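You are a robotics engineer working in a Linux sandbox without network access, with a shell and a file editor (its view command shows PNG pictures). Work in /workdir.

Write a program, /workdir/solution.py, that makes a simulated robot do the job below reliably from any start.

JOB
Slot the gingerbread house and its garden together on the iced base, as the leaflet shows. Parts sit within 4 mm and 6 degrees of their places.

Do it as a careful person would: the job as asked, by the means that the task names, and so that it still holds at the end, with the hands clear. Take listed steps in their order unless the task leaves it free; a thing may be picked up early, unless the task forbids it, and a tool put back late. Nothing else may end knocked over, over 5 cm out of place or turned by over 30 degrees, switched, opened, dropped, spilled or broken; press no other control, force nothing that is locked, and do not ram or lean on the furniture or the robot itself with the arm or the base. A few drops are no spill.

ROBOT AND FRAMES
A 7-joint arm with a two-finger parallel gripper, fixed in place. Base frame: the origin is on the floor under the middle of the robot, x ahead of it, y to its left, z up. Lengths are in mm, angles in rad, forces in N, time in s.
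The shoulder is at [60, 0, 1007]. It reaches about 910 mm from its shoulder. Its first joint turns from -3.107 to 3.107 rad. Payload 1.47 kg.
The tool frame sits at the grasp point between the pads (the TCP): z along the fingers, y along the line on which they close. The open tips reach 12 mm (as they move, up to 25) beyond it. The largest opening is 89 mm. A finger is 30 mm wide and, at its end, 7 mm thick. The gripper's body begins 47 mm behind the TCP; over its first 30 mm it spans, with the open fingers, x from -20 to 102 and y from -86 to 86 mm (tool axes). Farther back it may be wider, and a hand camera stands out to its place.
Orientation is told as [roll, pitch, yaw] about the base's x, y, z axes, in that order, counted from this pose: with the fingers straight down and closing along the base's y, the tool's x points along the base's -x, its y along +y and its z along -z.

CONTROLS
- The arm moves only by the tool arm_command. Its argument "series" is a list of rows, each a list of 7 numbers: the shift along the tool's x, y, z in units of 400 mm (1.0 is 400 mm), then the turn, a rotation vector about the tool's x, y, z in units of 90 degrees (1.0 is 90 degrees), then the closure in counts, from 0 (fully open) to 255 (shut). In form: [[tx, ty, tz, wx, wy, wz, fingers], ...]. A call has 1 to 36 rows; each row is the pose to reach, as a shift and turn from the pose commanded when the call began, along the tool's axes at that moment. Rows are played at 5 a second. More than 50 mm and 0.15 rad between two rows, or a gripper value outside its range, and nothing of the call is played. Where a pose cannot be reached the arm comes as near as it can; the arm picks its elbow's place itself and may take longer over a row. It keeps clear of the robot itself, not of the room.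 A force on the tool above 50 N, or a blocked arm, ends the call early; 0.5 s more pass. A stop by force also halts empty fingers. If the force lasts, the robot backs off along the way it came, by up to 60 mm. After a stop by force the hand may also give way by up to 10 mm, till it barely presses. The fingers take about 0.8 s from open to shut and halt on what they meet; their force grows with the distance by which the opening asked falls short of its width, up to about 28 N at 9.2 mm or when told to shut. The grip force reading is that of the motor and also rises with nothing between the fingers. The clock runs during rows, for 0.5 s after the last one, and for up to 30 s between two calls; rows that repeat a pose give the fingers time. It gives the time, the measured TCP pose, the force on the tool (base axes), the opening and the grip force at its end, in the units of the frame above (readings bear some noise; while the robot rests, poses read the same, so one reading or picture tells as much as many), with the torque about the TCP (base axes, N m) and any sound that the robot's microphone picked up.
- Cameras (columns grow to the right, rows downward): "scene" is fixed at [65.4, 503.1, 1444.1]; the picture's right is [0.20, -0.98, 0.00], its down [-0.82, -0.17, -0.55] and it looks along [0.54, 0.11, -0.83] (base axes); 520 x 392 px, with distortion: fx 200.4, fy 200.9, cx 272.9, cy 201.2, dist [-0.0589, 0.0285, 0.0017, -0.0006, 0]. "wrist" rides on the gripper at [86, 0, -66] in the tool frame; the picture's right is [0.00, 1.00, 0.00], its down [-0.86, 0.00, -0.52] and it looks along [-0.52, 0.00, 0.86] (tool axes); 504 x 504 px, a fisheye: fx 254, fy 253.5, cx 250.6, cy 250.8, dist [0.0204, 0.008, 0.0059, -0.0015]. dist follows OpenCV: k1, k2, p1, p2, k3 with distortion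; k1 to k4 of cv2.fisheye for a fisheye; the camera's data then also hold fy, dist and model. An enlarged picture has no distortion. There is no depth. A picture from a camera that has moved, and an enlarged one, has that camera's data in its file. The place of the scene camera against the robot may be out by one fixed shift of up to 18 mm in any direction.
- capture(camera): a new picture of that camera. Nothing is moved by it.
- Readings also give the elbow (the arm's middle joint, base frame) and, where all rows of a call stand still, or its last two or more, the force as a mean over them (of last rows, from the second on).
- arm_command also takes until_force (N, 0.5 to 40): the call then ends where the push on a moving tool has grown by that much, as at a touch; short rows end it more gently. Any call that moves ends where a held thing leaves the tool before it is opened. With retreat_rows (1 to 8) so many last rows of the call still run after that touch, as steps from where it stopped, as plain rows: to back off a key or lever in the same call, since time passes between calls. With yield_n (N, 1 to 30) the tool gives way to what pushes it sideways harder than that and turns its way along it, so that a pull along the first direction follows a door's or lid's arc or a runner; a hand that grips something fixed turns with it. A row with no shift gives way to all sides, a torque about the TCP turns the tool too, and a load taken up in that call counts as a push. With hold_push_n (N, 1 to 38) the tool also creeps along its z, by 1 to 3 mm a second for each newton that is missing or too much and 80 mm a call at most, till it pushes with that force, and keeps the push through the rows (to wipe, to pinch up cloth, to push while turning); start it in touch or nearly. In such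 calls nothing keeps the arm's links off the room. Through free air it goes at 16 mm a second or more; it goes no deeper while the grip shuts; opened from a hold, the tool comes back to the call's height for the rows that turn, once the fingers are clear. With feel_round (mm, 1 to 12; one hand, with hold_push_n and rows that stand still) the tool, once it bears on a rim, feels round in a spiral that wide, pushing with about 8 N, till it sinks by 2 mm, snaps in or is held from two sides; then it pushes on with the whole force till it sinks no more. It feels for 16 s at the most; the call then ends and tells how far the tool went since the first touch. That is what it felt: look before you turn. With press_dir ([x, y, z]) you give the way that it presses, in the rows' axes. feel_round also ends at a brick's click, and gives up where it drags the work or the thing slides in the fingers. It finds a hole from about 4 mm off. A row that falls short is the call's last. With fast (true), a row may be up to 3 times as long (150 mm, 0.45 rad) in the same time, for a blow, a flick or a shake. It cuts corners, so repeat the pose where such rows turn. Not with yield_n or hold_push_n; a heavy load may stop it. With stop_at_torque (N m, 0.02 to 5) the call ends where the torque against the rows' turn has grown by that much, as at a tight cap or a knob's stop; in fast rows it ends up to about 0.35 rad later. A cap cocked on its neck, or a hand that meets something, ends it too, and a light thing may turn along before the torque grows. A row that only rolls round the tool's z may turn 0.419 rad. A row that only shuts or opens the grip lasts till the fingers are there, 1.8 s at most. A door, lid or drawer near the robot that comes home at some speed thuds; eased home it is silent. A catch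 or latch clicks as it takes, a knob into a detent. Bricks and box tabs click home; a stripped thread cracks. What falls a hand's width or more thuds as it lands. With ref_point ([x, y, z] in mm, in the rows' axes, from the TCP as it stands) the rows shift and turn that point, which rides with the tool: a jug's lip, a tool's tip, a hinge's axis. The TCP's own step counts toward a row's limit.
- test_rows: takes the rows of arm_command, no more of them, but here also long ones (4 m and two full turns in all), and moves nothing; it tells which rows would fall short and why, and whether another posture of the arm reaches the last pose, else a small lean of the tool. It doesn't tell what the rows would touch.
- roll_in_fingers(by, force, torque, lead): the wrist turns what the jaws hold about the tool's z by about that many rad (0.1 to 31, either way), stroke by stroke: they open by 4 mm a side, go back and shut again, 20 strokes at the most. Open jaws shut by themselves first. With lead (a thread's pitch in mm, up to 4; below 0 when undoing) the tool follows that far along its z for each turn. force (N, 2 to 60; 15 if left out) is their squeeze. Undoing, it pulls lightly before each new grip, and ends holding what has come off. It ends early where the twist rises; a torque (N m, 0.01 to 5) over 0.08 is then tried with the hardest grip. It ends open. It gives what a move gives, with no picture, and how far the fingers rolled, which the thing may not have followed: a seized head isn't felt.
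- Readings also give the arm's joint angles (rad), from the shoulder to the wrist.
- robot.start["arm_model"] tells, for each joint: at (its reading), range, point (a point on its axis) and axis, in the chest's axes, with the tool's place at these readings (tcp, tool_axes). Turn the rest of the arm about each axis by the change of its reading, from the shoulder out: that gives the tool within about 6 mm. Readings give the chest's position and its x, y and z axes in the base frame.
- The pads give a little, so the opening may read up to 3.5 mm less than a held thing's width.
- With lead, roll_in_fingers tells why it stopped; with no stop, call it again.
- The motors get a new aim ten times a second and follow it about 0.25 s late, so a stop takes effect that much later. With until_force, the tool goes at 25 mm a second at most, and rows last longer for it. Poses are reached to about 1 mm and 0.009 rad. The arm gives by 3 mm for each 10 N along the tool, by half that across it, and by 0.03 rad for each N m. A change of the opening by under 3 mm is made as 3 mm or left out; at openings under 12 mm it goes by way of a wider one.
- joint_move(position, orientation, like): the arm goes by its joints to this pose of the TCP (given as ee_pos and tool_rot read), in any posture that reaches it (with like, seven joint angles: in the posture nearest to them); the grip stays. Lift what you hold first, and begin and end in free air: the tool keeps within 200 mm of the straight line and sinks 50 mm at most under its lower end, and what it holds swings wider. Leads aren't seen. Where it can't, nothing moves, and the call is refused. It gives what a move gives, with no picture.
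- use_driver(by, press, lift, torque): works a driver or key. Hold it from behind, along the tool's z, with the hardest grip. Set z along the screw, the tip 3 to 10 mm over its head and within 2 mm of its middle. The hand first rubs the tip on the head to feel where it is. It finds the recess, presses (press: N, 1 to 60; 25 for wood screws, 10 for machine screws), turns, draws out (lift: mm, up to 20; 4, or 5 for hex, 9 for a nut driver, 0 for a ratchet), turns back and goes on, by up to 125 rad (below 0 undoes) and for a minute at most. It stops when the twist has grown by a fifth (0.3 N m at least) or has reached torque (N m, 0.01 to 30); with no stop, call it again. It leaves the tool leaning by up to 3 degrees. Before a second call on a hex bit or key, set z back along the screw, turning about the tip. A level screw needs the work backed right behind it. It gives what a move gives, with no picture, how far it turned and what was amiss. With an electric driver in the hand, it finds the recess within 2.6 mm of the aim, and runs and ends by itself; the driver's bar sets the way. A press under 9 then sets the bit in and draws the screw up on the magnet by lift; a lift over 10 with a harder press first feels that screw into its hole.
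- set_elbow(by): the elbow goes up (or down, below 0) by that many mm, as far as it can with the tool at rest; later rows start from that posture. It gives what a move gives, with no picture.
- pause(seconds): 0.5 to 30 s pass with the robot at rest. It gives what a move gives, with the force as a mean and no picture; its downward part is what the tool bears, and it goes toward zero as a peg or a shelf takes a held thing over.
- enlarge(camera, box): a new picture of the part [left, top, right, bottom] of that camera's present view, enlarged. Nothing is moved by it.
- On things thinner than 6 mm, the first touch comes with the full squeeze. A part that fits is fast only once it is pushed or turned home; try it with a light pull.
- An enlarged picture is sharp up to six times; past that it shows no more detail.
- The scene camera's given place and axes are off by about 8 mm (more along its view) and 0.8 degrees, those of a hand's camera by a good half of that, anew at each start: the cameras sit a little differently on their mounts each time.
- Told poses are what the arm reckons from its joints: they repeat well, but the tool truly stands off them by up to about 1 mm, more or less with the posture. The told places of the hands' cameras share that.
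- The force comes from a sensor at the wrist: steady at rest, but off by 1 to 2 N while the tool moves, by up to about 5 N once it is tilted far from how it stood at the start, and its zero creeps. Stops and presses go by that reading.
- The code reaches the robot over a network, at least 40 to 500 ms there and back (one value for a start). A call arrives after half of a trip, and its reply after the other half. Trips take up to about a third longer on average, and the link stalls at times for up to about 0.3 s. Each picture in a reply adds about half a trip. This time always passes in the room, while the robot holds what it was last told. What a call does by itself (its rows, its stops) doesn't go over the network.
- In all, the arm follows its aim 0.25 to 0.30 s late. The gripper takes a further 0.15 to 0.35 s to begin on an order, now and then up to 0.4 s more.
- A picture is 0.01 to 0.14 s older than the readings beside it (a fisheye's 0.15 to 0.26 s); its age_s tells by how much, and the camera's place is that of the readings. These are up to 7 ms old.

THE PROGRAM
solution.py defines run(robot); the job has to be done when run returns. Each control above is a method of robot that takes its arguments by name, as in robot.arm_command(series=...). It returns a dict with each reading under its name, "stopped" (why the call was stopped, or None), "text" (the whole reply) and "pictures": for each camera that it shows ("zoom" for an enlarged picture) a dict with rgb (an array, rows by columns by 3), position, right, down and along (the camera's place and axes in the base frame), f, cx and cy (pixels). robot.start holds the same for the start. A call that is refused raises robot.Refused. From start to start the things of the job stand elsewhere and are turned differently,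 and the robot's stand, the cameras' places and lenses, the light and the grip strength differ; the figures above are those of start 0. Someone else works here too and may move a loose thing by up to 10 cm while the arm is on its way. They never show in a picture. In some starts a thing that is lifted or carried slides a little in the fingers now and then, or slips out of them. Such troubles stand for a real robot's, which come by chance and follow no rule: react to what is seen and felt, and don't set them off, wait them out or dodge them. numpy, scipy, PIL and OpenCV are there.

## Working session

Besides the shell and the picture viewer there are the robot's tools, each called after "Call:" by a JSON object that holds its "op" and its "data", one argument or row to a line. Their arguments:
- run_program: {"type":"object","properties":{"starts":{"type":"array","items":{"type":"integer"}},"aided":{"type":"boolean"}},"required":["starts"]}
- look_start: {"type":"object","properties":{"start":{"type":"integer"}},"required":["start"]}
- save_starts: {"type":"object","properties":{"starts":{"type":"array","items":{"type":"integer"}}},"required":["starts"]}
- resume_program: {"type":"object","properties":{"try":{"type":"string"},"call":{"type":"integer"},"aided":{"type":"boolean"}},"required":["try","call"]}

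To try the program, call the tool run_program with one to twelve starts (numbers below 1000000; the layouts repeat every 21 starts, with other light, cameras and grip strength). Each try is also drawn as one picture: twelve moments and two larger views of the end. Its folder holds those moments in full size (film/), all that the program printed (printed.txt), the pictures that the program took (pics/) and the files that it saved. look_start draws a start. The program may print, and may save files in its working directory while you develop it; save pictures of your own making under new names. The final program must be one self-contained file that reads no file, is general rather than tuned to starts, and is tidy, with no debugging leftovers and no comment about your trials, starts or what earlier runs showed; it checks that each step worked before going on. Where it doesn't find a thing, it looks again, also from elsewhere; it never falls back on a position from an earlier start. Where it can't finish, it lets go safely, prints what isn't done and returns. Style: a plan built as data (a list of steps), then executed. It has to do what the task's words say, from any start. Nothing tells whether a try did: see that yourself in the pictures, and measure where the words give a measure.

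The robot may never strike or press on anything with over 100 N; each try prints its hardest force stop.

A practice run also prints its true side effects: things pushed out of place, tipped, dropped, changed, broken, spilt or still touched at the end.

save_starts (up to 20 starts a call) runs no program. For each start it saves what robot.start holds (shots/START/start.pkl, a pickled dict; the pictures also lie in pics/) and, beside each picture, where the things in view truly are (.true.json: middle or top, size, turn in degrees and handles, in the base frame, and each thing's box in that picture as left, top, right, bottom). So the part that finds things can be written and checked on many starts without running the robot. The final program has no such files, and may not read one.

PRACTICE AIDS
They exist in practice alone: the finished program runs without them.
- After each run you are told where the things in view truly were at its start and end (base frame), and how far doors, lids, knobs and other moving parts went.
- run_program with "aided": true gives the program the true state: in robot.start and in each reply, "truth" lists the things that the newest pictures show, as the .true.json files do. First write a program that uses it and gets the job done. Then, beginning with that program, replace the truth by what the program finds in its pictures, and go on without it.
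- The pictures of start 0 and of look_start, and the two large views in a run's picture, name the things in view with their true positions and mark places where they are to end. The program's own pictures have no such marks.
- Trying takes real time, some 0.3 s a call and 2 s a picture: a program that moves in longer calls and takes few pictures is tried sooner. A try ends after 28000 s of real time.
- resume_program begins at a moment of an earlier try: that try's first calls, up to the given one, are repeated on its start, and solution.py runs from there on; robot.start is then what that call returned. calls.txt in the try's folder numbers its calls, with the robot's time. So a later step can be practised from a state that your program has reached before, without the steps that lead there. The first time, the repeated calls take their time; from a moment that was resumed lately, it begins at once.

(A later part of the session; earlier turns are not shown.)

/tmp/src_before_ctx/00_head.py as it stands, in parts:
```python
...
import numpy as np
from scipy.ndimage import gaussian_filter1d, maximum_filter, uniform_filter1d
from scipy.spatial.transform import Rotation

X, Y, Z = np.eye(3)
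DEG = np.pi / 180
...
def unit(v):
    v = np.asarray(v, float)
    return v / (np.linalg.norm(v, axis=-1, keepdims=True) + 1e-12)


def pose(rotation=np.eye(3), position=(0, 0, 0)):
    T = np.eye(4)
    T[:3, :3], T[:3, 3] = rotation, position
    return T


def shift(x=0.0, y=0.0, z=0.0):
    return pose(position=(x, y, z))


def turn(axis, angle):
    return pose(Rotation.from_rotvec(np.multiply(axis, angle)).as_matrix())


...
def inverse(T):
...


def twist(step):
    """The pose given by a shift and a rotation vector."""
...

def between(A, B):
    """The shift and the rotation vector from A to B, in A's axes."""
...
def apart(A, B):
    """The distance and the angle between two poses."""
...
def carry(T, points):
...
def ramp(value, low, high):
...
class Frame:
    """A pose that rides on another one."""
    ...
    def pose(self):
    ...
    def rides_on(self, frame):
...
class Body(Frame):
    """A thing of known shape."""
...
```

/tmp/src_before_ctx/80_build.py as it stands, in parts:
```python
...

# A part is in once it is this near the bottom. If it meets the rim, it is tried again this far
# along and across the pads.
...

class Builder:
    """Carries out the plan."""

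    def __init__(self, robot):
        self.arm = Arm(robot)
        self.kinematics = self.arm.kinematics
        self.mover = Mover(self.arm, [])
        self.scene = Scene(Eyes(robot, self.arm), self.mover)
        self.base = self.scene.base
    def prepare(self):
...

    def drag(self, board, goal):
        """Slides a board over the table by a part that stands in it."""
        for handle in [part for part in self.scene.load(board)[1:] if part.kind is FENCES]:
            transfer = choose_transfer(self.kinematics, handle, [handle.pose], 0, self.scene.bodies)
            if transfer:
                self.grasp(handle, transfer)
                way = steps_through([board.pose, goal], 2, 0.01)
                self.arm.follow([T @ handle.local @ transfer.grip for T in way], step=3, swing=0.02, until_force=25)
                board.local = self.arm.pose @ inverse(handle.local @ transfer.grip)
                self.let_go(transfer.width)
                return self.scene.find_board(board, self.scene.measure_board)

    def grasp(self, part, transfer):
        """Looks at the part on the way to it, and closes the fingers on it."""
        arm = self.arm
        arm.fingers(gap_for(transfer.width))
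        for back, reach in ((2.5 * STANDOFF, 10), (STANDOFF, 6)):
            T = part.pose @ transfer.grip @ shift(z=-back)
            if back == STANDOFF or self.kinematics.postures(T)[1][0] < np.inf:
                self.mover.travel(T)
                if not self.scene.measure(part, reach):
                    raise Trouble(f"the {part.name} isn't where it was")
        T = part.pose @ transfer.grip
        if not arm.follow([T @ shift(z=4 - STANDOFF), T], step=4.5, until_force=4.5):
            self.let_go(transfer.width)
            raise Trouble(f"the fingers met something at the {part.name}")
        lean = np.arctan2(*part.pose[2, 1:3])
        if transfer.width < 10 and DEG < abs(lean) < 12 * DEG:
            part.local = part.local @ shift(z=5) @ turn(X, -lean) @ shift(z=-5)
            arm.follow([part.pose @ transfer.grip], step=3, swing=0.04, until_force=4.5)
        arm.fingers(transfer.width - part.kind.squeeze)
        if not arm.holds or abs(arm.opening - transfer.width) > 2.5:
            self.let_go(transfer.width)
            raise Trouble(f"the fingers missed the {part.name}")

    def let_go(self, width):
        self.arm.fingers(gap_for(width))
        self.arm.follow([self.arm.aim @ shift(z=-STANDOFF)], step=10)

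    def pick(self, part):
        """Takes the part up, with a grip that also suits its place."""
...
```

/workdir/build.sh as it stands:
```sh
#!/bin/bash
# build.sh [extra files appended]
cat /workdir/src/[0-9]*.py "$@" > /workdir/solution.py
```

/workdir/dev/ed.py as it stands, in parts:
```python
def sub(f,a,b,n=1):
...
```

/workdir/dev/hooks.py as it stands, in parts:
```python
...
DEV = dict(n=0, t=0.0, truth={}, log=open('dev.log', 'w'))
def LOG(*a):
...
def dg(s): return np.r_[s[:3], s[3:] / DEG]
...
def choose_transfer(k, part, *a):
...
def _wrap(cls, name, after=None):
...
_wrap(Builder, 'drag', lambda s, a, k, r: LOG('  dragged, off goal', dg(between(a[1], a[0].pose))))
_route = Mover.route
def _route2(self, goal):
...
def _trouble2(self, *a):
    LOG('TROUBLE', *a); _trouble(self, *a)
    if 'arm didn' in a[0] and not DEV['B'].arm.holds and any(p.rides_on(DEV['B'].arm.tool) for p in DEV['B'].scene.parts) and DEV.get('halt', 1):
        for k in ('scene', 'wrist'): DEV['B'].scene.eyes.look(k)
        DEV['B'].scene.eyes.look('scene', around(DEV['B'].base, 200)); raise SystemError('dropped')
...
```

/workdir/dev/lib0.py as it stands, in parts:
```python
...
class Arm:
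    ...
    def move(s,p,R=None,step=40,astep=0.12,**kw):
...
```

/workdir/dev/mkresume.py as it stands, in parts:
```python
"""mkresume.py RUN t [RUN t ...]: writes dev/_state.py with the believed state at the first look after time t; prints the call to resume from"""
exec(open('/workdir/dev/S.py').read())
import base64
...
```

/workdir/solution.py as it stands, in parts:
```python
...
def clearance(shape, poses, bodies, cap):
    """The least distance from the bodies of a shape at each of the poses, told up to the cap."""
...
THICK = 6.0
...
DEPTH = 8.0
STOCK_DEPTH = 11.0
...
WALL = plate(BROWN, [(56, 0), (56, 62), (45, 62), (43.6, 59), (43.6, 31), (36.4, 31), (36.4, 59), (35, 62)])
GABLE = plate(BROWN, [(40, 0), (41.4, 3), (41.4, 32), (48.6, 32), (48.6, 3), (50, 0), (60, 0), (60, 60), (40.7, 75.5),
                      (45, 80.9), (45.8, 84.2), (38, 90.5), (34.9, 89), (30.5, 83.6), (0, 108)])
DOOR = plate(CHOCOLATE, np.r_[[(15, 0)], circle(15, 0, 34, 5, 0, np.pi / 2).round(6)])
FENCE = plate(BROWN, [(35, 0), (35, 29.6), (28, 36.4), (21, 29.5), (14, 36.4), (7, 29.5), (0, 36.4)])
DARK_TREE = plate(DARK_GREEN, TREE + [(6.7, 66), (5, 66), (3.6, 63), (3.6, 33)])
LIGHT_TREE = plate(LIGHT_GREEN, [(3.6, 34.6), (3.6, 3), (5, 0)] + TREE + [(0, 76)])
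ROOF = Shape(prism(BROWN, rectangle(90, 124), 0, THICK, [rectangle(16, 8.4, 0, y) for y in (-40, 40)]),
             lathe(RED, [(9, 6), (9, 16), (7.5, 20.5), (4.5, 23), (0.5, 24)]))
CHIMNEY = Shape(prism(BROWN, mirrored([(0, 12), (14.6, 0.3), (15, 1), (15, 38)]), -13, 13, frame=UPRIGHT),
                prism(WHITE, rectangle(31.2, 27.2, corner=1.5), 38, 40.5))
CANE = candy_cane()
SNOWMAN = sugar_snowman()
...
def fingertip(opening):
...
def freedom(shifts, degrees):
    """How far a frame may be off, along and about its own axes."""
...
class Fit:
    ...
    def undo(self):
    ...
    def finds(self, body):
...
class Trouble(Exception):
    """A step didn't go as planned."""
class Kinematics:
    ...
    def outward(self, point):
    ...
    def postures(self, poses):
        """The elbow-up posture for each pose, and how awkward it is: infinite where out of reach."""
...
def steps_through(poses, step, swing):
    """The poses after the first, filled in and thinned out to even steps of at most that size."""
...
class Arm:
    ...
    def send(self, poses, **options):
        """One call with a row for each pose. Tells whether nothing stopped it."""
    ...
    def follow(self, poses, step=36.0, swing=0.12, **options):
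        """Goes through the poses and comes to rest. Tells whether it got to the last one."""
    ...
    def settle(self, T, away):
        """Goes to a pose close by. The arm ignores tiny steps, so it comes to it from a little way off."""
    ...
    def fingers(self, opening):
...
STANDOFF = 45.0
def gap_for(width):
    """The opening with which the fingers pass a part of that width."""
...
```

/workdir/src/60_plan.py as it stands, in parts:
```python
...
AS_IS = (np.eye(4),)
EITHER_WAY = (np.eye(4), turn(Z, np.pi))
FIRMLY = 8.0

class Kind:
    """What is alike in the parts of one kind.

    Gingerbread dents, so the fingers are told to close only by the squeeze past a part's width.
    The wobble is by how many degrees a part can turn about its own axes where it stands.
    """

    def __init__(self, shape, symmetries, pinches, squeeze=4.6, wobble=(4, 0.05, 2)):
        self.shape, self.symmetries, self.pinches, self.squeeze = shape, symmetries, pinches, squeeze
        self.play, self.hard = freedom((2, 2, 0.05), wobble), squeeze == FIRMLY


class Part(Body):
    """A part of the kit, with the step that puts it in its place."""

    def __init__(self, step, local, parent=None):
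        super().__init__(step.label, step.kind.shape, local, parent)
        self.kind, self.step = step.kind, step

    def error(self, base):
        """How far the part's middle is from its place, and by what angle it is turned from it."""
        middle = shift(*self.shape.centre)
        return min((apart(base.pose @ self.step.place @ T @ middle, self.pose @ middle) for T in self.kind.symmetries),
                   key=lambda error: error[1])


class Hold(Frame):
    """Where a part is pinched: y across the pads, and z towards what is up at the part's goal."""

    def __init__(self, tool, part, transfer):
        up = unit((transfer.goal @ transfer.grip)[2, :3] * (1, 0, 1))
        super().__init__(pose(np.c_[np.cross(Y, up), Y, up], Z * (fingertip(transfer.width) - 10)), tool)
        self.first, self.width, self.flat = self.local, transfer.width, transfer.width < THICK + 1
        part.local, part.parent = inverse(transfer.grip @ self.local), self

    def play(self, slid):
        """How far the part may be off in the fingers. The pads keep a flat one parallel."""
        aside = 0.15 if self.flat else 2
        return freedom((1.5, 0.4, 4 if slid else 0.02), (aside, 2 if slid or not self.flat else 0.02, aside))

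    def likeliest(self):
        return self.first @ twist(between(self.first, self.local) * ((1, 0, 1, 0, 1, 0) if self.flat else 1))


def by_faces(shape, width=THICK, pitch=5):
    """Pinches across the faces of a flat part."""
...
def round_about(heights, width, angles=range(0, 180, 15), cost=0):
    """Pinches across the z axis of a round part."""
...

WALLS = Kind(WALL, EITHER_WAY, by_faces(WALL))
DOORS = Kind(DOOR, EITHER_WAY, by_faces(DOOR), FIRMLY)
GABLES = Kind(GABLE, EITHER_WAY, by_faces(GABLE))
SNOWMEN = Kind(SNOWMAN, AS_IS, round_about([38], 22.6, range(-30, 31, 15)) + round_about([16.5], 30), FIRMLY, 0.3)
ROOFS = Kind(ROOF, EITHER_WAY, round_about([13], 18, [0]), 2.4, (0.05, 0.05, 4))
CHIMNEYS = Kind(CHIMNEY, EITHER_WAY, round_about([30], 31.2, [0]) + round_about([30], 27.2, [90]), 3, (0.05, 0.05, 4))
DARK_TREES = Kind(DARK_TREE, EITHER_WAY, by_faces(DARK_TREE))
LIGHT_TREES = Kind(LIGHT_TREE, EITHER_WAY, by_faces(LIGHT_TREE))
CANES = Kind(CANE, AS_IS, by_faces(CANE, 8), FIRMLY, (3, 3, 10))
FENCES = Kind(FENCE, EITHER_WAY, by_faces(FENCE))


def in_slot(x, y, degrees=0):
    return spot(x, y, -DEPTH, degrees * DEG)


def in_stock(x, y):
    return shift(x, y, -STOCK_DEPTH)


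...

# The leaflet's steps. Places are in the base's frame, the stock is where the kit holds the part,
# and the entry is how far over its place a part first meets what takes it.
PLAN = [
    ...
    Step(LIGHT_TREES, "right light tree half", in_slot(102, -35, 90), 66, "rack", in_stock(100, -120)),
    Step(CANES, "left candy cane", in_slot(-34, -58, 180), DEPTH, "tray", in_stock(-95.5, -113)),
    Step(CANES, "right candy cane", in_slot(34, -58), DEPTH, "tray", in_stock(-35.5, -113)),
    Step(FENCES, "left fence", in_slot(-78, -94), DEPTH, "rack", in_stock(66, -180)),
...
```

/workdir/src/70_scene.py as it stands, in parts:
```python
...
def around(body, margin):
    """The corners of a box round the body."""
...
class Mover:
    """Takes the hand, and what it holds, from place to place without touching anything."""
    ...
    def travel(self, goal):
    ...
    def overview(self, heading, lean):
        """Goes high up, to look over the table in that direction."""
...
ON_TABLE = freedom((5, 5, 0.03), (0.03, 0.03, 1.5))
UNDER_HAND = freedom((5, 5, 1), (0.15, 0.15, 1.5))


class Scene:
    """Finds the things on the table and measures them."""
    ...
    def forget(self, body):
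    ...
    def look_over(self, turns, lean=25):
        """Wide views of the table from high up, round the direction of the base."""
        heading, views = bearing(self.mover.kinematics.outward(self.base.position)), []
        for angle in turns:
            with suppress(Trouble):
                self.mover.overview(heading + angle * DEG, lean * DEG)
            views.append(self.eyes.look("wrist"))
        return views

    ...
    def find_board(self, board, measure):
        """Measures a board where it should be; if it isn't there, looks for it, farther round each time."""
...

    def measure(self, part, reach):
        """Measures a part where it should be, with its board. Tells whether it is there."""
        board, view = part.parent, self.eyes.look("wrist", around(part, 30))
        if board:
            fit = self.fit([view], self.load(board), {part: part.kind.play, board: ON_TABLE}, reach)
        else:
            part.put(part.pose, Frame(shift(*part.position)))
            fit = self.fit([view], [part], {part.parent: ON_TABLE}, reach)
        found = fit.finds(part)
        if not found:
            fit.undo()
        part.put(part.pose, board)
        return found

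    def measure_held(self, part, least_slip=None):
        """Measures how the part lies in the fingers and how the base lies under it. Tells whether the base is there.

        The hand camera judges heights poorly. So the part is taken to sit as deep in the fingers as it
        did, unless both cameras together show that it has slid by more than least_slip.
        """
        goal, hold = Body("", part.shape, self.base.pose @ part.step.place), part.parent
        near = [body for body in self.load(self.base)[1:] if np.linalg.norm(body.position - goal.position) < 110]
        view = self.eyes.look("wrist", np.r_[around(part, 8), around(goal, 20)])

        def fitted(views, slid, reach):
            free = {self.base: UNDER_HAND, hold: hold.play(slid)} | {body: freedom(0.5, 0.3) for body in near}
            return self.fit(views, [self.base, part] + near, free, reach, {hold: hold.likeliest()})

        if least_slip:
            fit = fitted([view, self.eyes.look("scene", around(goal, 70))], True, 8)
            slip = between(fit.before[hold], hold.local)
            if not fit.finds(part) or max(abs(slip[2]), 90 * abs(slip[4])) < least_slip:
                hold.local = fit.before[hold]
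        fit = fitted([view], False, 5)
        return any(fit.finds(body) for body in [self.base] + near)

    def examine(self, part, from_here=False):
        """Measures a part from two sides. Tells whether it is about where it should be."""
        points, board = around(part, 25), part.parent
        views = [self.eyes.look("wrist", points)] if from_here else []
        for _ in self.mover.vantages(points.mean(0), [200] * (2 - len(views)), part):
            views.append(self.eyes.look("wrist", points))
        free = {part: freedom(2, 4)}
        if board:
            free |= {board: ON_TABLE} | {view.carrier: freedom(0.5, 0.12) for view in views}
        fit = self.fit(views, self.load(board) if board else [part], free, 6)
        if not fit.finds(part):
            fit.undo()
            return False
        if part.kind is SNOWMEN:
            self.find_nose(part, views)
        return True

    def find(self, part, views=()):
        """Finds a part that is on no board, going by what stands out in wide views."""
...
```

```bash
cd /workdir && python3 - <<'E'
import sys; sys.path.insert(0,'/workdir/dev')
from ed import sub
sub('00_head.py','from scipy.ndimage import gaussian_filter1d, maximum_filter, uniform_filter1d\nfrom scipy.spatial.transform import Rotation\n',
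 'from scipy.ndimage import gaussian_filter, gaussian_filter1d, maximum_filter, uniform_filter, uniform_filter1d\nfrom scipy.spatial.transform import Rotation\nfrom scipy.special import expit\n')
s=open('/workdir/src/60_plan.py').read()
a=s.index('class Kind:'); b=s.index('class Part(Body):')
s=s[:a]+'''class Kind:
    """What is alike in the parts of one kind.

    squeeze: how far past its width the fingers are told to close, for gingerbread dents
    window: by how much it may miss its place, along its x and y, and still go in
    slack, wobble: how far it can shift, and turn about its axes, where it stands in stock
    sway: by how many degrees it may be tilted when it hasn't gone in right
    """

    def __init__(self, shape, symmetries, pinches, squeeze=4.6, window=(0.8, 0.5), slack=2, wobble=(4, 0.05, 2), sway=4):
        self.shape, self.symmetries, self.pinches = shape, symmetries, pinches
        self.squeeze, self.window = squeeze, np.array(window)
        self.play, self.misfit = freedom((slack, slack, 0.05), wobble), freedom(2, (sway, sway, 4))


class Place(Frame):
    """Where a part stands, and how far over that it first meets what takes it."""

    def __init__(self, T, board, entry):
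        self.put(T, board)
        self.entry = entry


'''+s[b:]
a=s.index('class Hold(Frame):'); b=s.index('    def play(self, slid):')
s=s[:a]+'''class Hold(Frame):
    """Where a part is pinched: y across the pads, and z towards what is up at the part's goal."""

    def __init__(self, tool, part, transfer, origin, goal):
        up = unit((transfer.goal @ transfer.grip)[2, :3] * (1, 0, 1))
        super().__init__(pose(np.c_[np.cross(Y, up), Y, up], Z * (fingertip(transfer.width) - 10)), tool)
        self.first, self.width, self.flat = self.local, transfer.width, transfer.width < THICK + 3
        self.origin, self.goal = origin, goal
        part.local, part.parent = inverse(transfer.grip @ self.local), self

'''+s[b:]
a=s.index('WALLS = Kind'); b=s.index('def in_slot')
s=s[:a]+'''WALLS = Kind(WALL, EITHER_WAY, by_faces(WALL))
DOORS = Kind(DOOR, EITHER_WAY, by_faces(DOOR), FIRMLY)
GABLES = Kind(GABLE, EITHER_WAY, by_faces(GABLE))
SNOWMEN = Kind(SNOWMAN, AS_IS, round_about([38], 22.6, range(-30, 31, 15)) + round_about([16.5], 30), FIRMLY,
               window=(0.65, 0.65), wobble=0.3)
ROOFS = Kind(ROOF, EITHER_WAY, round_about([13], 18, [0]), 2.4, window=(2, 0.8), wobble=(0.05, 0.05, 4))
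CHIMNEYS = Kind(CHIMNEY, EITHER_WAY, round_about([30], 31.2, [0]) + round_about([30], 27.2, [90]), 3,
                window=(2, 2), wobble=(0.05, 0.05, 4), sway=0.3)
DARK_TREES = Kind(DARK_TREE, EITHER_WAY, by_faces(DARK_TREE))
LIGHT_TREES = Kind(LIGHT_TREE, EITHER_WAY, by_faces(LIGHT_TREE))
CANES = Kind(CANE, AS_IS, by_faces(CANE, 8), FIRMLY, window=(0.45, 0.45), slack=0.5, wobble=(1.5, 0.5, 10))
FENCES = Kind(FENCE, EITHER_WAY, by_faces(FENCE))


'''+s[b:]
s=s.replace('''def in_stock(x, y):
    return shift(x, y, -STOCK_DEPTH)''','''def in_stock(x, y, lean=0):
    return shift(x, y, -STOCK_DEPTH) @ turn(Y, lean * DEG)''')
s=s.replace('in_stock(-95.5, -113)','in_stock(-95.7, -113, 2)').replace('in_stock(-35.5, -113)','in_stock(-35.7, -113, 2)')
s=s.replace('''# The leaflet's steps. Places are in the base's frame, the stock is where the kit holds the part,
# and the entry is how far over its place a part first meets what takes it.''','''# The leaflet's steps. Places are in the base's frame, the entry is how far over its place a part
# first meets what takes it, and the stock is where the kit holds the part.''')
open('/workdir/src/60_plan.py','w').write(s)

s=open('/workdir/src/70_scene.py').read()
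a=s.index('    def measure(self, part, reach):'); b=s.index('        def fitted(views, slid, reach):')
s=s[:a]+'''    def measure(self, part, closely):
        """Measures a part where it should be, or from afar its board. Tells whether it is there."""
        board = part.parent
        view = self.eyes.look("wrist", around(part, 90 if board and not closely else 30))
        if not board:
            part.put(part.pose, Frame(shift(*part.position)))
            fit = self.fit([view], [part], {part.parent: ON_TABLE}, 6 if closely else 10)
        elif closely:
            fit = self.fit([view], self.load(board), {part: part.kind.play, board: JUST_MEASURED}, 3.5)
        else:
            fit = self.fit([view], self.load(board), {board: ON_TABLE}, 10)
        found = fit.finds(part) or (board and not closely and fit.finds(board))
        if not found:
            fit.undo()
        part.put(part.pose, board)
        return found

    def measure_held(self, part, place, least_slip=None):
        """Measures how the part lies in the fingers, and the board under it. Tells whether the board is there.

        The hand camera judges heights poorly. So the part is taken to sit as deep in the fingers as it
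        did, unless both cameras together show that it has slid by more than least_slip.
        """
        board, goal, hold = place.parent, Body("", part.shape, place.pose), part.parent
        near = [body for body in self.load(board)[1:] if np.linalg.norm(body.position - goal.position) < 110]
        view = self.eyes.look("wrist", np.r_[around(part, 8), around(goal, 20)])

'''+s[b:]
s=s.replace('''{self.base: UNDER_HAND, hold: hold.play(slid)}''','''{board: UNDER_HAND, hold: hold.play(slid)}''')
s=s.replace('''self.fit(views, [self.base, part] + near, free''','''self.fit(views, [board, part] + near, free''')
s=s.replace('''for body in [self.base] + near)''','''for body in [board] + near)''')
s=s.replace('''free = {part: freedom(2, 4)}''','''free = {part: part.kind.misfit}''')
s=s.replace('''UNDER_HAND = freedom((5, 5, 1), (0.15, 0.15, 1.5))
''','''JUST_MEASURED = freedom((1.5, 1.5, 0.03), (0.03, 0.03, 0.4))
UNDER_HAND = freedom((5, 5, 1), (0.15, 0.15, 1.5))
''')
s=s.replace("self.mover.overview(heading + angle * DEG, lean * DEG)","self.mover.overview(np.clip(heading + angle * DEG, -2, 2), lean * DEG)")
open('/workdir/src/70_scene.py','w').write(s)
E
cat > src/75_insert.py <<'E'
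# ---------------------------------------------------------------------------------------------
# Setting a part in by sight and touch
# ---------------------------------------------------------------------------------------------

class Guess:
    """The odds of where an opening truly is, counted from where it is seen to be."""

    CELL = 0.1
    GRID = np.stack(np.meshgrid(*[np.arange(-50, 51) * CELL] * 2, indexing="ij"), -1)

    def __init__(self, window, across):
        """The sight is surer across the pads than along them."""
        self.window = window
        distance = np.hypot(self.GRID @ across / 0.7, self.GRID @ (across[1], -across[0]) / 1.1)
        self.odds = (1 + distance ** 2 / 4) ** -3

    def best(self):
        chance = uniform_filter(self.odds, 2 * np.round(self.window / self.CELL) + 1, mode="constant")
        chance = gaussian_filter(chance, 0.3 / self.CELL, mode="constant")
        return self.GRID[np.unravel_index(chance.argmax(), chance.shape)]

    def rule_out(self, offset, widening, far_end, push):
        """Takes in that the part met something at the offset.

        far_end holds the log odds that its +x end did, and push is the sideways force on it.
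        """
        miss = offset - self.GRID
        along, across = np.moveaxis(expit((self.window + widening - np.abs(miss)) / 0.15), -1, 0)
        self.odds *= 0.02 + 0.5 * (1 - across) + across * (1 - along) * expit(far_end * np.sign(miss[..., 0]))
        self.odds *= expit(-2 * ramp(np.linalg.norm(push), 1, 2) * (miss @ unit(push)))
        self.odds /= self.odds.sum()


class Insertion:
    """Brings the held part over a place, lines it up by sight and lowers it by touch.

    Levels are heights over the place. The last rim that the part has to pass is sharp, so there it
    goes down step by step: at rest the wrist feels a touch too light to turn the part in the fingers.
    """

    TOUCH, PRESS, STEP, SEATED, TRIES = 1.3, 3.0, 1.2, 4.0, 20

    def __init__(self, scene, part, place):
        self.scene, self.arm, self.part, self.hold, self.place = scene, scene.mover.arm, part, part.parent, place
        self.rim = DEPTH if place.entry > 2 * DEPTH else place.entry

    def over(self, level, offset=(0, 0)):
        return self.place.pose @ shift(*offset, level) @ inverse(self.part.pose) @ self.arm.pose

    def error(self):
        return between(self.place.pose, self.part.pose)

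    def level(self):
        return self.error()[2]

    def look(self, least_slip=None):
        if not self.arm.holds:
            raise Trouble(f"the {self.part.name} slipped out")
        if self.place.parent and not self.scene.measure_held(self.part, self.place, least_slip):
            raise Trouble(f"the {self.place.parent.name} isn't where it was")

    def line_up(self, level, offset):
        for _ in range(3):
            if np.linalg.norm(self.error()[3:]) > 0.3 * DEG:
                self.arm.settle(self.over(level, offset), self.place.pose[:3, 2])

    def lower(self, level, offset, step):
        way = [self.over(self.level() - 1, offset), self.over(level, offset)]
        return self.arm.follow(way, step=step, until_force=self.PRESS)

    def load(self, rest):
        """The force and the torque on the tool since it read so, in the place's axes."""
        return (self.arm.wrench - rest) @ self.place.pose[:3, :3]

    def probe(self, offset):
        """Lowers the part at the offset till it meets something. Returns the load then."""
        arm, rest = self.arm, self.arm.wrench
        if self.level() > self.rim + 9:
            if self.level() > self.place.entry > self.rim:
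                self.line_up(self.place.entry + 5, offset)
            if not self.lower(self.rim + 5, offset, 1.8):
                return self.load(rest)
            self.look()
        self.line_up(self.rim + 4.5, offset)
        rest = arm.wrench
        for level in self.rim + self.STEP * np.arange(2, -4, -1):
            if not arm.send([self.over(level, offset)] * 3) or self.load(rest)[0, 2] > self.TOUCH:
                return self.load(rest)
        self.lower(-2.5, offset, 0.9)
        return self.load(rest)

    def far_end(self, force, torque):
        """The log odds that the foot of the part was met at its +x end, and not at the other."""
        points, goal = self.part.shape.points, self.place.pose
        half = points[points[:, 2] < 1, 0].max() * (self.rim == DEPTH)
        x, _, z = carry(inverse(goal), self.arm.pose[:3, 3]) - self.error()[:3]
        spot_x = x + (-z * force[0] - torque[1]) / max(force[2], self.TOUCH)
        return np.clip(2 * half * spot_x / 30 ** 2, -2.5, 2.5)

    def run(self):
        arm, entry = self.arm, self.place.entry
        self.scene.mover.travel(self.over(entry + 18))
        self.look(4)
        if apart(arm.pose, self.over(entry + 14))[0] > 6:
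            arm.follow([self.over(entry + 16)], step=4)
        guess = Guess(self.part.kind.window, unit(self.hold.pose[:3, 1] @ self.place.pose[:3, :2]))
        for attempt in range(self.TRIES):
            offset = guess.best()
            force, torque = self.probe(offset)
            level = self.level()
            if level < self.SEATED and arm.holds:
                return
            guess.rule_out(self.error()[:2], 1.2 * (level > self.rim + 6), self.far_end(force, torque), force[:2])
            if self.rim + 2 < level < self.rim + 6:
                self.hold.local = self.hold.local @ shift(z=self.rim - level)
            arm.follow([self.over(max(self.level(), self.rim) + 4.5, offset)], step=2)
            self.look(3 if attempt % 2 else None)
        raise Trouble(f"the {self.part.name} won't go in")


E
python3 - <<'E'
s=open('/workdir/src/80_build.py').read()
a=s.index('# A part is in once'); b=s.index('class Builder:')
s=s[:a]+s[b:]
a=s.index('    def drag(self, board, goal):')
s=s[:a]+'''    def drag(self, board, goal):
        """Slides a board over the table by a part that stands in it."""
        for handle in [part for part in self.scene.load(board)[1:] if part.kind is FENCES]:
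            transfer = choose_transfer(self.kinematics, handle, [handle.pose], 0, self.scene.bodies)
            if transfer:
                grip = self.grasp(handle, transfer).grip
                way = steps_through([board.pose, goal], 2, 0.01)
                self.arm.follow([T @ handle.local @ grip for T in way], step=3, swing=0.02, until_force=25)
                board.local = self.arm.pose @ inverse(handle.local @ grip)
                self.let_go(transfer.width)
                return self.scene.find_board(board, self.scene.measure_board)

    def grasp(self, part, transfer):
        """Looks at the part on the way to it, and closes the fingers on it. Returns the transfer as gripped."""
        arm = self.arm
        arm.fingers(gap_for(transfer.width))
        for back, closely in ((2.5 * STANDOFF, False), (STANDOFF, True)):
            if self.kinematics.postures(part.pose @ transfer.grip @ shift(z=-back))[1][0] == np.inf:
                back = STANDOFF
            self.mover.travel(part.pose @ transfer.grip @ shift(z=-back))
            if not self.scene.measure(part, closely):
                raise Trouble(f"the {part.name} isn't where it was")
        T = part.pose @ transfer.grip
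        if not arm.follow([T @ shift(z=4 - STANDOFF), T], step=4.5, until_force=4.5):
            self.let_go(transfer.width)
            raise Trouble(f"the fingers met something at the {part.name}")
        lean = np.arctan2(*part.pose[2, 1:3])
        if transfer.width < 10 and DEG < abs(lean) < 12 * DEG:
            part.local = part.local @ shift(z=5) @ turn(X, -lean) @ shift(z=-5)
            arm.follow([part.pose @ transfer.grip], step=3, swing=0.04, until_force=4.5)
        off = between(part.pose @ transfer.grip, arm.pose) * (1, 0, 1, 0, 1, 0)
        arm.fingers(transfer.width - part.kind.squeeze)
        if not arm.holds or abs(arm.opening - transfer.width) > 2.5:
            self.let_go(transfer.width)
            raise Trouble(f"the fingers missed the {part.name}")
        return transfer._replace(grip=transfer.grip @ twist(off))

    def let_go(self, width):
        self.arm.fingers(gap_for(width))
        self.arm.follow([self.arm.aim @ shift(z=-STANDOFF)], step=10)

    def next_move(self, part):
        """The grip with which to take the part, and the place to which to bring it.

        That is its own place where a grip suits both ends. Else the snowman is stood in his hole
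        facing any way, or first turned round where he lies.
        """
        def best(goals, board, entry):
            transfer = choose_transfer(self.kinematics, part, goals, entry, self.scene.bodies)
            return [(transfer, Place(transfer.goal, board, entry))] if transfer else []

        goal, entry = self.base.pose @ part.step.place, part.step.entry
        turns = [turn(Z, angle * DEG) for angle in range(30, 360, 30)]
        moves = best([goal @ T for T in part.kind.symmetries], self.base, entry)
        if part.kind is SNOWMEN and part.parent is not self.base:
            moves += [(transfer._replace(cost=transfer.cost + 4), place)
                      for transfer, place in best([goal @ T for T in turns], self.base, entry)]
        if not moves and part.parent is None:
            middle, inward = shift(*carry(part.pose, part.shape.centre)), -self.kinematics.outward(part.position)
            goals = [middle @ T @ inverse(middle) @ part.pose for T in turns]
            moves = best([T for T in goals if T[:3, 2] @ inward > 0.6], None, 0)
        if not moves:
            raise Trouble(f"no grip suits the {part.name}")
        return min(moves, key=lambda move: move[0].cost)

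    def pick(self, part):
        """Takes the part up."""
        arm, depth = self.arm, part.step.entry if part.parent is self.base else STOCK_DEPTH
        others = [body for body in self.scene.parts if body is not part and body in self.scene.bodies]
        if clearance(part.shape, shift(z=depth + 9) @ part.pose, others, 1)[0] < -2:
            raise Trouble(f"something lies on the {part.name}")
        transfer, goal = self.next_move(part)
        transfer = self.grasp(part, transfer)
        Hold(arm.tool, part, transfer, Place(part.pose, part.parent, depth), goal)
        if not arm.follow([shift(z=depth + 9) @ arm.aim], step=4):
            raise Trouble(f"the {part.name} didn't come up")

    def put(self, part, place):
        """Sets the held part in the place, lets go and looks at it."""
        Insertion(self.scene, part, place).run()
        width = part.parent.width
        part.put(place.pose, place.parent)
        self.let_go(width)
        if not self.scene.examine(part, from_here=True):
            raise Trouble(f"the {part.name} isn't where it was put")
        if part.parent is self.base and not self.sits(part):
            self.scene.examine(part)

    def sits(self, part):
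        distance, angle = part.error(self.base)
        return part.parent is self.base and distance < 3 and angle < 4.5 * DEG

    def recover(self, part):
        """Finds out how things stand after a trouble."""
        arm, scene = self.arm, self.scene
        if part.rides_on(arm.tool):
            if arm.holds:
                return scene.find_board(self.base, scene.measure_board)
            hold = part.parent
            place = min(hold.origin, hold.goal, key=lambda place: np.linalg.norm(place.position - part.position))
            part.put(place.pose, place.parent)
            self.let_go(hold.width)
        if part in scene.bodies:
            if part.parent:
                scene.find_board(part.parent, scene.measure_board)
            if not scene.examine(part):
                scene.forget(part)

    def achieve(self, part):
        """Works on one step till its part sits in its place."""
        for _ in range(8):
            try:
                if part not in self.scene.bodies:
                    self.scene.find(part)
                if not self.sits(part):
                    if not part.rides_on(self.arm.tool):
                        self.pick(part)
                    self.put(part, part.parent.goal)
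                if self.sits(part):
                    return
            except Trouble:
                with suppress(Trouble):
                    self.recover(part)
        raise Trouble(f"the {part.name} can't be put in its place")

    def build(self):
        self.prepare()
        for part in self.scene.parts:
            self.achieve(part)
        for part in self.scene.parts:
            self.scene.examine(part)


def run(robot):
    Builder(robot).build()
'''
open('/workdir/src/80_build.py','w').write(s)
h=open('/workdir/dev/hooks.py').read()
h=h.replace("""    if 'arm didn' in a[0] and not DEV['B'].arm.holds and any(p.rides_on(DEV['B'].arm.tool) for p in DEV['B'].scene.parts) and DEV.get('halt', 1):""","""    if "isn't to be seen" in a[0] and DEV.get('halt', 1):""")
h=h.replace("""_route = Mover.route""","""_wrap(Insertion, 'probe', lambda s, a, k, r: LOG('  PROBE', a[0], 'at', dg(s.error()), 'F', r[0], 'end %.1f' % s.far_end(*r)))
_find = Scene.find
def _find2(self, part, views=()):
    if part.kind is not SNOWMEN and DEV.get('halt', 1):
        self.eyes.look('scene'); self.eyes.look('wrist'); self.eyes.look('scene', around(self.base, 200)); raise SystemError('lost ' + part.name)
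    return _find(self, part, views)
Scene.find = _find2
_route = Mover.route""")
open('/workdir/dev/hooks.py','w').write(h)
E
cat dev/t7.py; python3 dev/mkresume.py 020_start4 751.5; ./build.sh dev/_state.py dev/hooks.py; python3 -c "
import ast;ast.parse(open('/workdir/solution.py').read())"; cd /tmp && python3 -c "
exec(open('/workdir/dev/S.py').read())
g=Guess(np.array([.8,.5]),np.array([0,1.]))
for k in range(14):
    o=g.best(); print(o,end=' '); g.rule_out(o,0,0,np.zeros(2))
print(len(CANE.edges.points))
"
```

```text
exec(open('/workdir/dev/lay.py').read())
for i in map(int,sys.argv[1:]):
    st,B=layout(i); K=Kinematics(st); print('start',i)
    parts=[Part(s,s.stock,B[s.board]) if s.board else Part(s,B['tray'].pose@spot(170,-100,-20,1)) for s in PLAN]
    for s,p in zip(PLAN,parts):
        t0=time.time(); tr=choose_transfer(K,p,[B['base'].pose@s.place@y for y in s.kind.symmetries],s.entry,list(B.values())+parts)
        if tr is None: print('  ',s.label,'NONE r=%.0f'%np.hypot(*(p.position[:2]-[60,0])),'%.1fs'%(time.time()-t0))
        elif len(sys.argv)==2 or tr.cost>9: print('  ',s.label,tr.grip[:3,3].round(),'x',tr.grip[:3,0].round(1),'lean %.0f %.0f'%(lean_of(p.pose@tr.grip)/DEG,lean_of(tr.goal@tr.grip)/DEG),'cost %.1f'%tr.cost,'r=%.0f'%np.hypot(*(p.position[:2]-[60,0])),'%.1fs'%(time.time()-t0))
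        p.put(B['base'].pose@s.place,B['base'])
resume at call 382 t 751.5
[0. 0.] [-0.7  0. ] [1. 0.] [ 0.  -0.9] [0.  0.9] [-1.6  0. ] [ 1.4 -0.6] [1.4 0.7] [-1.2 -0.9] [-1.2  0.9] [ 0.7 -1.3] [2.4 0. ] [0.5 1.3] [-2.4  0. ] 2304
```

Call:
{"op": "resume_program", "data": {
  "try": "020_start4",
  "call": 382,
  "aided": true
}}

```text
start 4: the program ran to its end; ended at 790 s after 23 calls; force stops 0; side effects: none; picture: runs/023_start4/film.png
truly, at the start (base frame, mm): iced house base middle [526.0, 57.0, 750.0], turned -92.0 degrees; gingerbread side wall middle [665.0, 431.0, 780.0], turned -92.0 degrees; gingerbread gable middle [725.0, 430.0, 803.0], turned -92.0 degrees; dark tree half middle [606.0, 467.0, 782.0], turned -92.0 degrees; light tree half middle [603.0, 333.0, 787.0], turned -92.0 degrees; gingerbread fence middle [545.0, 434.0, 767.0], turned -92.0 degrees; gingerbread roof panel middle [588.0, -176.0, 772.0], turned -90.0 degrees; candy cane middle [475.0, -154.0, 782.0], turned -90.0 degrees; gingerbread side wall middle [662.0, 299.0, 780.0], turned -92.0 degrees; gingerbread gable middle [722.0, 298.0, 803.0], turned -92.0 degrees; dark tree half middle [605.0, 401.0, 782.0], turned -92.0 degrees; light tree half middle [601.0, 267.0, 787.0], turned -92.0 degrees; gingerbread fence middle [542.0, 303.0, 767.0], turned -92.0 degrees; gingerbread roof panel middle [588.0, -304.0, 772.0], turned -90.0 degrees; candy cane middle [475.0, -214.0, 782.0], turned -90.0 degrees; chocolate door middle [489.0, 370.0, 773.0], turned -92.0 degrees
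truly, at the end (base frame, mm): iced house base middle [525.0, 57.0, 750.0], turned -92.0 degrees; gingerbread side wall middle [564.0, 11.0, 783.0], turned -2.0 degrees; gingerbread gable middle [525.0, 56.0, 806.0], turned 89.0 degrees; dark tree half middle [487.0, -45.0, 785.0], turned -91.0 degrees; light tree half middle [493.0, 159.0, 790.0], turned -2.0 degrees; gingerbread fence middle [519.0, 441.0, 767.0], turned -98.0 degrees; gingerbread roof panel middle [565.0, 99.0, 840.0], turned 89.0 degrees; candy cane middle [450.0, 134.0, 765.0], turned -169.0 degrees; gingerbread side wall middle [566.0, 101.0, 783.0], turned -1.0 degrees; gingerbread gable middle [605.0, 55.0, 806.0], turned 89.0 degrees; dark tree half middle [494.0, 160.0, 785.0], turned -91.0 degrees; light tree half middle [488.0, -44.0, 790.0], turned -2.0 degrees; gingerbread fence middle [499.0, 310.0, 767.0], turned -98.0 degrees; gingerbread roof panel middle [563.0, 12.0, 840.0], turned 89.0 degrees; candy cane middle [475.0, -214.0, 782.0], turned -90.0 degrees; chocolate door middle [514.0, 57.0, 776.0], turned 88.0 degrees
EXC SystemError('lost left candy cane')
```

```bash
cd /workdir && cut -c1-190 runs/023_start4/dev.log | head -60; ls runs/023_start4
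```

```text
 751.6 MOVE left side wall
 751.6 DONE left side wall [ 0.24  0.63 -1.68  0.03  0.12  0.56]
 751.6 MOVE right side wall
 751.6 DONE right side wall [ 0.91  0.75 -1.19 -0.52 -0.05  0.55]
 751.6 MOVE door
 751.6 DONE door [ 0.62 -1.06 -1.44  0.13 -1.22  0.13]
 751.6 MOVE back gable
 751.6 DONE back gable [ 0.91  0.9  -2.12  0.32  0.13  0.55]
 751.6 MOVE front gable
 751.6 DONE front gable [-1.39  1.01 -2.36  0.44 -0.02 -0.  ]
 751.6 MOVE snowman
 751.6 DONE snowman [0.4  1.63 0.33 0.87 0.24 2.76]
 751.6 MOVE left roof panel
 751.6 DONE left roof panel [ 0.5   1.63 -1.88 -0.64  0.62  0.52]
 751.6 MOVE right roof panel
 751.6 DONE right roof panel [-0.53  1.25 -1.08  0.29 -0.44  0.58]
 751.6 MOVE chimney
 751.6 DONE chimney [-2.97 -1.12  0.94  0.48  4.1   0.56]
 751.6 MOVE left dark tree half
 751.6 DONE left dark tree half [-0.07 -0.12 -1.31 -0.13 -0.34 -0.08]
 751.6 MOVE right dark tree half
 751.6 DONE right dark tree half [ 0.45 -0.51 -1.61  0.31 -0.11 -1.18]
 751.6 MOVE left light tree half
 751.6 DONE left light tree half [-0.1  -0.15 -1.    0.27  0.17 -0.44]
 751.6 MOVE right light tree half
 751.6 DONE right light tree half [ 0.03  1.52 -0.96  1.18  0.21 -2.  ]
 751.6 MOVE left candy cane
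 751.6   grip (array([12.,  0., 72.]), array([-1. ,  0. ,  0.2]), 'lean 10 10 cost 3.8') 1.8s
 755.1   route [ 0.  0. 35.] [0. 0. 0.] 0.2s
 758.7   fit001 0.3s tray 219/0.89 left_candy_cane 83/0.40 right_candy_cane 117/0.39
 758.7         tray [-1.37  0.89  0.01 -0.01  0.01 -0.22] 
 758.7   measured True TRUE [ 0.7 -0.7 -0.7] yaw -0.1 tilt 2
 760.5   fit002 0.2s tray 0/0.00 left_candy_cane 138/0.50 right_candy_cane 127/0.45
 760.5         left candy cane [ 0.43  0.06  0.   -0.04  0.48 -0.43] 
 760.5         tray [ 0.1  -0.65 -0.    0.   -0.01 -0.  ] 
 760.5   measured True TRUE [-0.1 -0.1 -0.6] yaw 0.3 tilt 2
 763.7   guarded True None [-0.1, 0.2, 0.1]
 764.9   closed 8.1 F 27.7 joints [-0.01  0.21 -0.43  2.25  0.35  0.81 -2.25]
 767.1   route [ 0.  0. 70.] [  0.   0. 110.] 0.4s
 775.1   STOP stopped in row 8: the held thing left the tool; the commanded pose is  [-0.2, 0.5, 0.1] w 0.0
 775.1 TROUBLE the arm didn't get through
 780.6   fit003 1.3s base 679/0.91 snowman 151/0.86 left_roof_panel 209/0.72 right_roof_panel 277/0.93 chimney 40/0.39 left_dark_tree_half 40/0.48 right_dark_tree_half 52/0.56 left_light_tre
 780.6         base [ 0.89 -1.23 -0.63 -0.41 -0.05  0.02] 
 780.6   route [-0.  0.  0.] [0. 0. 0.] 0.1s
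 784.8   route [0. 0. 0.] [0. 0. 0.] 0.2s
 788.6   fit004 1.1s base 568/0.95 left_side_wall 12/0.86 door 8/0.12 front_gable 27/0.96 snowman 152/0.87 left_roof_panel 88/0.66 left_dark_tree_half 139/0.60 left_light_tree_half 131/0.66 
 788.6         left candy cane [ 0.28 -0.42 -1.24  3.02  0.87 -0.73] 
 788.6         base [-1.25  1.66  0.65  0.42  0.05  0.07] 
 788.6         Frame [ 0.24 -0.02 -0.81  0.24 -0.09 -0.02] 
 788.6   examined False [-0. -0.  0.  0. -0.  0.] 
 788.6 Traceback (most recent call last):
  File "solution.py", line 2070, in run
    try: _run(robot)
         ~~~~^^^^^^^
  File "solution.py", line 1977, in run
    Builder(robot).build()
    ~~~~~~~~~~~~~~~~~~~~^^
  File "solution.py", line 1971, in build
    self.achieve(part)
    ~~~~~~~~~~~~^^^^^^
calls.txt
dev.log
film
film.png
fit001.jpg
fit002.jpg
fit003.jpg
fit004.jpg
looks.pkl
pics
printed.txt
solution.py
states.pkl
```

View /workdir/runs/023_start4/film.png

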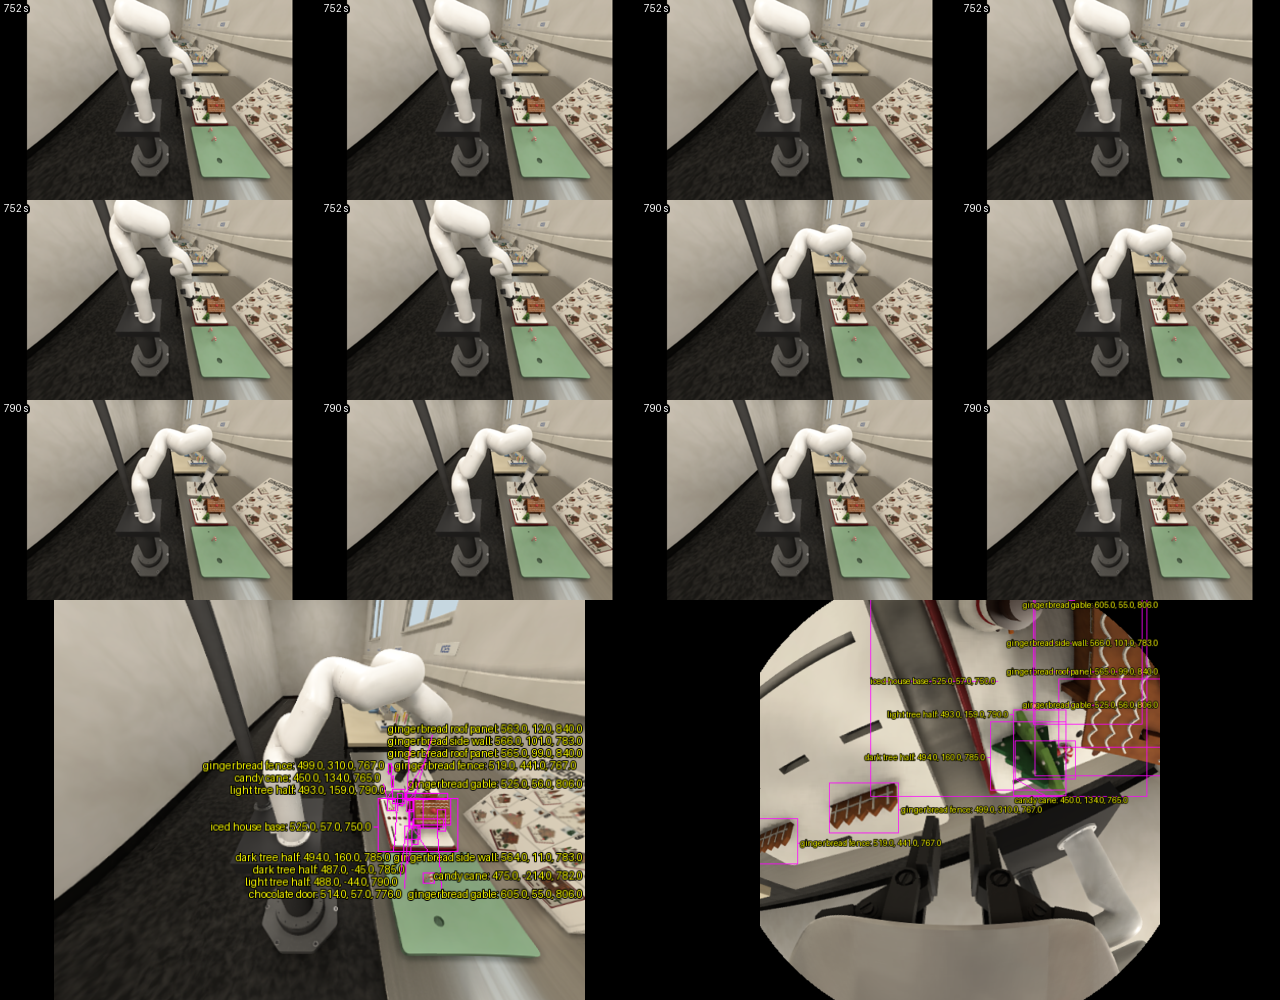

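```bash
cd /workdir && cat runs/023_start4/calls.txt | tail -25 | cut -c1-200; ls runs/023_start4/pics | tail; cat runs/023_start4/printed.txt
```

```text
381 751.5 s arm_command
382 751.6 s enlarge
383 751.7 s capture
384 751.8 s capture
385 755.1 s arm_command
386 758.7 s arm_command
387 758.8 s enlarge
388 760.5 s arm_command
389 760.5 s enlarge
390 763.7 s arm_command
391 764.9 s arm_command
392 767.1 s arm_command
393 772.9 s arm_command
394 775.1 s arm_command
395 776.7 s arm_command
396 778.7 s arm_command
397 780.6 s arm_command
398 780.6 s enlarge
399 784.8 s arm_command
400 784.9 s enlarge
401 788.6 s arm_command
402 788.6 s enlarge
403 789.9 s capture
404 790.0 s capture
405 790.1 s enlarge
451_zoom.json
451_zoom.png
453_zoom.json
453_zoom.png
454_scene.json
454_scene.png
455_wrist.json
455_wrist.png
456_zoom.json
456_zoom.png
EXC SystemError('lost left candy cane')
```

```bash
cd /workdir && grep "MOVE left candy" runs/020_start0/dev.log; t=$(grep "MOVE left candy" runs/020_start0/dev.log | awk '{print $1}'); python3 dev/mkresume.py 020_start0 $t; ./build.sh dev/_state.py dev/hooks.py; grep -h "left the tool" runs/*/dev.log | cut -c1-100; grep -l "left the tool" runs/*/dev.log; for r in runs/*/dev.log; do echo -n "$r:$(grep -c closed $r) "; done
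```

```text
1086.3 MOVE left candy cane
resume at call 513 t 1086.3
 482.5   STOP stopped in row 5: the held thing left the tool; the commanded pose is  [-0.1, 0.1, -0.
 570.5   STOP stopped in row 1: the held thing left the tool; the commanded pose is  [-0.5, 0.3, 0.4
 621.2   STOP stopped in row 1: the held thing left the tool; the commanded pose is  [-0.2, 0.0, -0.
 644.4   STOP stopped in row 1: the held thing left the tool; the commanded pose is  [0.0, -0.1, -0.
 415.9   STOP stopped in row 5: the held thing left the tool; the commanded pose is  [-0.4, 0.7, 0.0
 775.1   STOP stopped in row 8: the held thing left the tool; the commanded pose is  [-0.2, 0.5, 0.1
runs/016_start0/dev.log
runs/020_start5/dev.log
runs/023_start4/dev.log
runs/012_start0/dev.log:0 runs/012_start7/dev.log:0 runs/013_start1/dev.log:0 runs/013_start10/dev.log:0 runs/013_start2/dev.log:0 runs/013_start3/dev.log:0 runs/013_start4/dev.log:0 runs/013_start5/dev.log:0 runs/013_start6/dev.log:0 runs/013_start8/dev.log:0 runs/014_start0/dev.log:0 runs/014_start2/dev.log:0 runs/014_start3/dev.log:0 runs/014_start4/dev.log:0 runs/014_start5/dev.log:1 runs/014_start8/dev.log:0 runs/015_start2/dev.log:6 runs/015_start4/dev.log:0 runs/015_start5/dev.log:11 runs/015_start8/dev.log:0 runs/016_start0/dev.log:12 runs/016_start2/dev.log:5 runs/016_start4/dev.log:11 runs/016_start5/dev.log:11 runs/017_start2/dev.log:0 runs/018_start2/dev.log:1 runs/019_start2/dev.log:22 runs/020_start0/dev.log:20 runs/020_start4/dev.log:14 runs/020_start5/dev.log:6 runs/020_start8/dev.log:14 runs/021_start0/dev.log:1 runs/022_start4/dev.log:0 runs/023_start4/dev.log:1 
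```

Call:
{"op": "resume_program", "data": {
  "try": "020_start0",
  "call": 513,
  "aided": true
}}

```text
start 0: the program ran to its end; ended at 1254 s after 76 calls; force stops 0; side effects: none; picture: runs/024_start0/film.png
truly, at the start (base frame, mm): iced house base middle [436.0, 403.0, 750.0], turned -50.0 degrees; gingerbread side wall middle [181.0, 676.0, 780.0], turned -47.0 degrees; gingerbread gable middle [225.0, 717.0, 803.0], turned -47.0 degrees; dark tree half middle [114.0, 660.0, 782.0], turned -47.0 degrees; light tree half middle [205.0, 562.0, 787.0], turned -47.0 degrees; gingerbread fence middle [93.0, 595.0, 767.0], turned -47.0 degrees; gingerbread roof panel middle [646.0, 259.0, 772.0], turned -46.0 degrees; candy cane middle [550.0, 196.0, 782.0], turned -46.0 degrees; gingerbread side wall middle [271.0, 580.0, 780.0], turned -47.0 degrees; gingerbread gable middle [314.0, 621.0, 803.0], turned -47.0 degrees; dark tree half middle [159.0, 612.0, 782.0], turned -47.0 degrees; light tree half middle [250.0, 514.0, 787.0], turned -47.0 degrees; gingerbread fence middle [183.0, 498.0, 767.0], turned -47.0 degrees; gingerbread roof panel middle [736.0, 167.0, 772.0], turned -46.0 degrees; candy cane middle [592.0, 153.0, 782.0], turned -46.0 degrees; chocolate door middle [97.0, 509.0, 773.0], turned -47.0 degrees
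truly, at the end (base frame, mm): iced house base middle [436.0, 403.0, 750.0], turned -50.0 degrees; gingerbread side wall middle [466.0, 395.0, 777.0], turned -138.0 degrees; dark tree half middle [113.0, 660.0, 782.0], turned -47.0 degrees; light tree half middle [205.0, 562.0, 787.0], turned -47.0 degrees; gingerbread fence middle [93.0, 595.0, 767.0], turned -47.0 degrees; gingerbread roof panel middle [424.0, 488.0, 803.0], turned -42.0 degrees; candy cane middle [362.0, 401.0, 784.0], turned 129.0 degrees; gingerbread side wall middle [440.0, 460.0, 783.0], turned -140.0 degrees; gingerbread gable middle [543.0, 481.0, 790.0], turned 127.0 degrees; dark tree half middle [158.0, 612.0, 782.0], turned -47.0 degrees; light tree half middle [250.0, 514.0, 787.0], turned -47.0 degrees; gingerbread fence middle [183.0, 498.0, 767.0], turned -47.0 degrees; gingerbread roof panel middle [489.0, 398.0, 793.0], turned -56.0 degrees; candy cane middle [592.0, 153.0, 782.0], turned -46.0 degrees; chocolate door middle [418.0, 405.0, 776.0], turned 130.0 degrees; sugar snowman middle [818.0, 81.0, 769.0], turned -173.0 degrees
EXC SystemError('dropped')
```

```bash
cd /workdir && ./build.sh dev/hooks.py
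```

```text
(no output)
```

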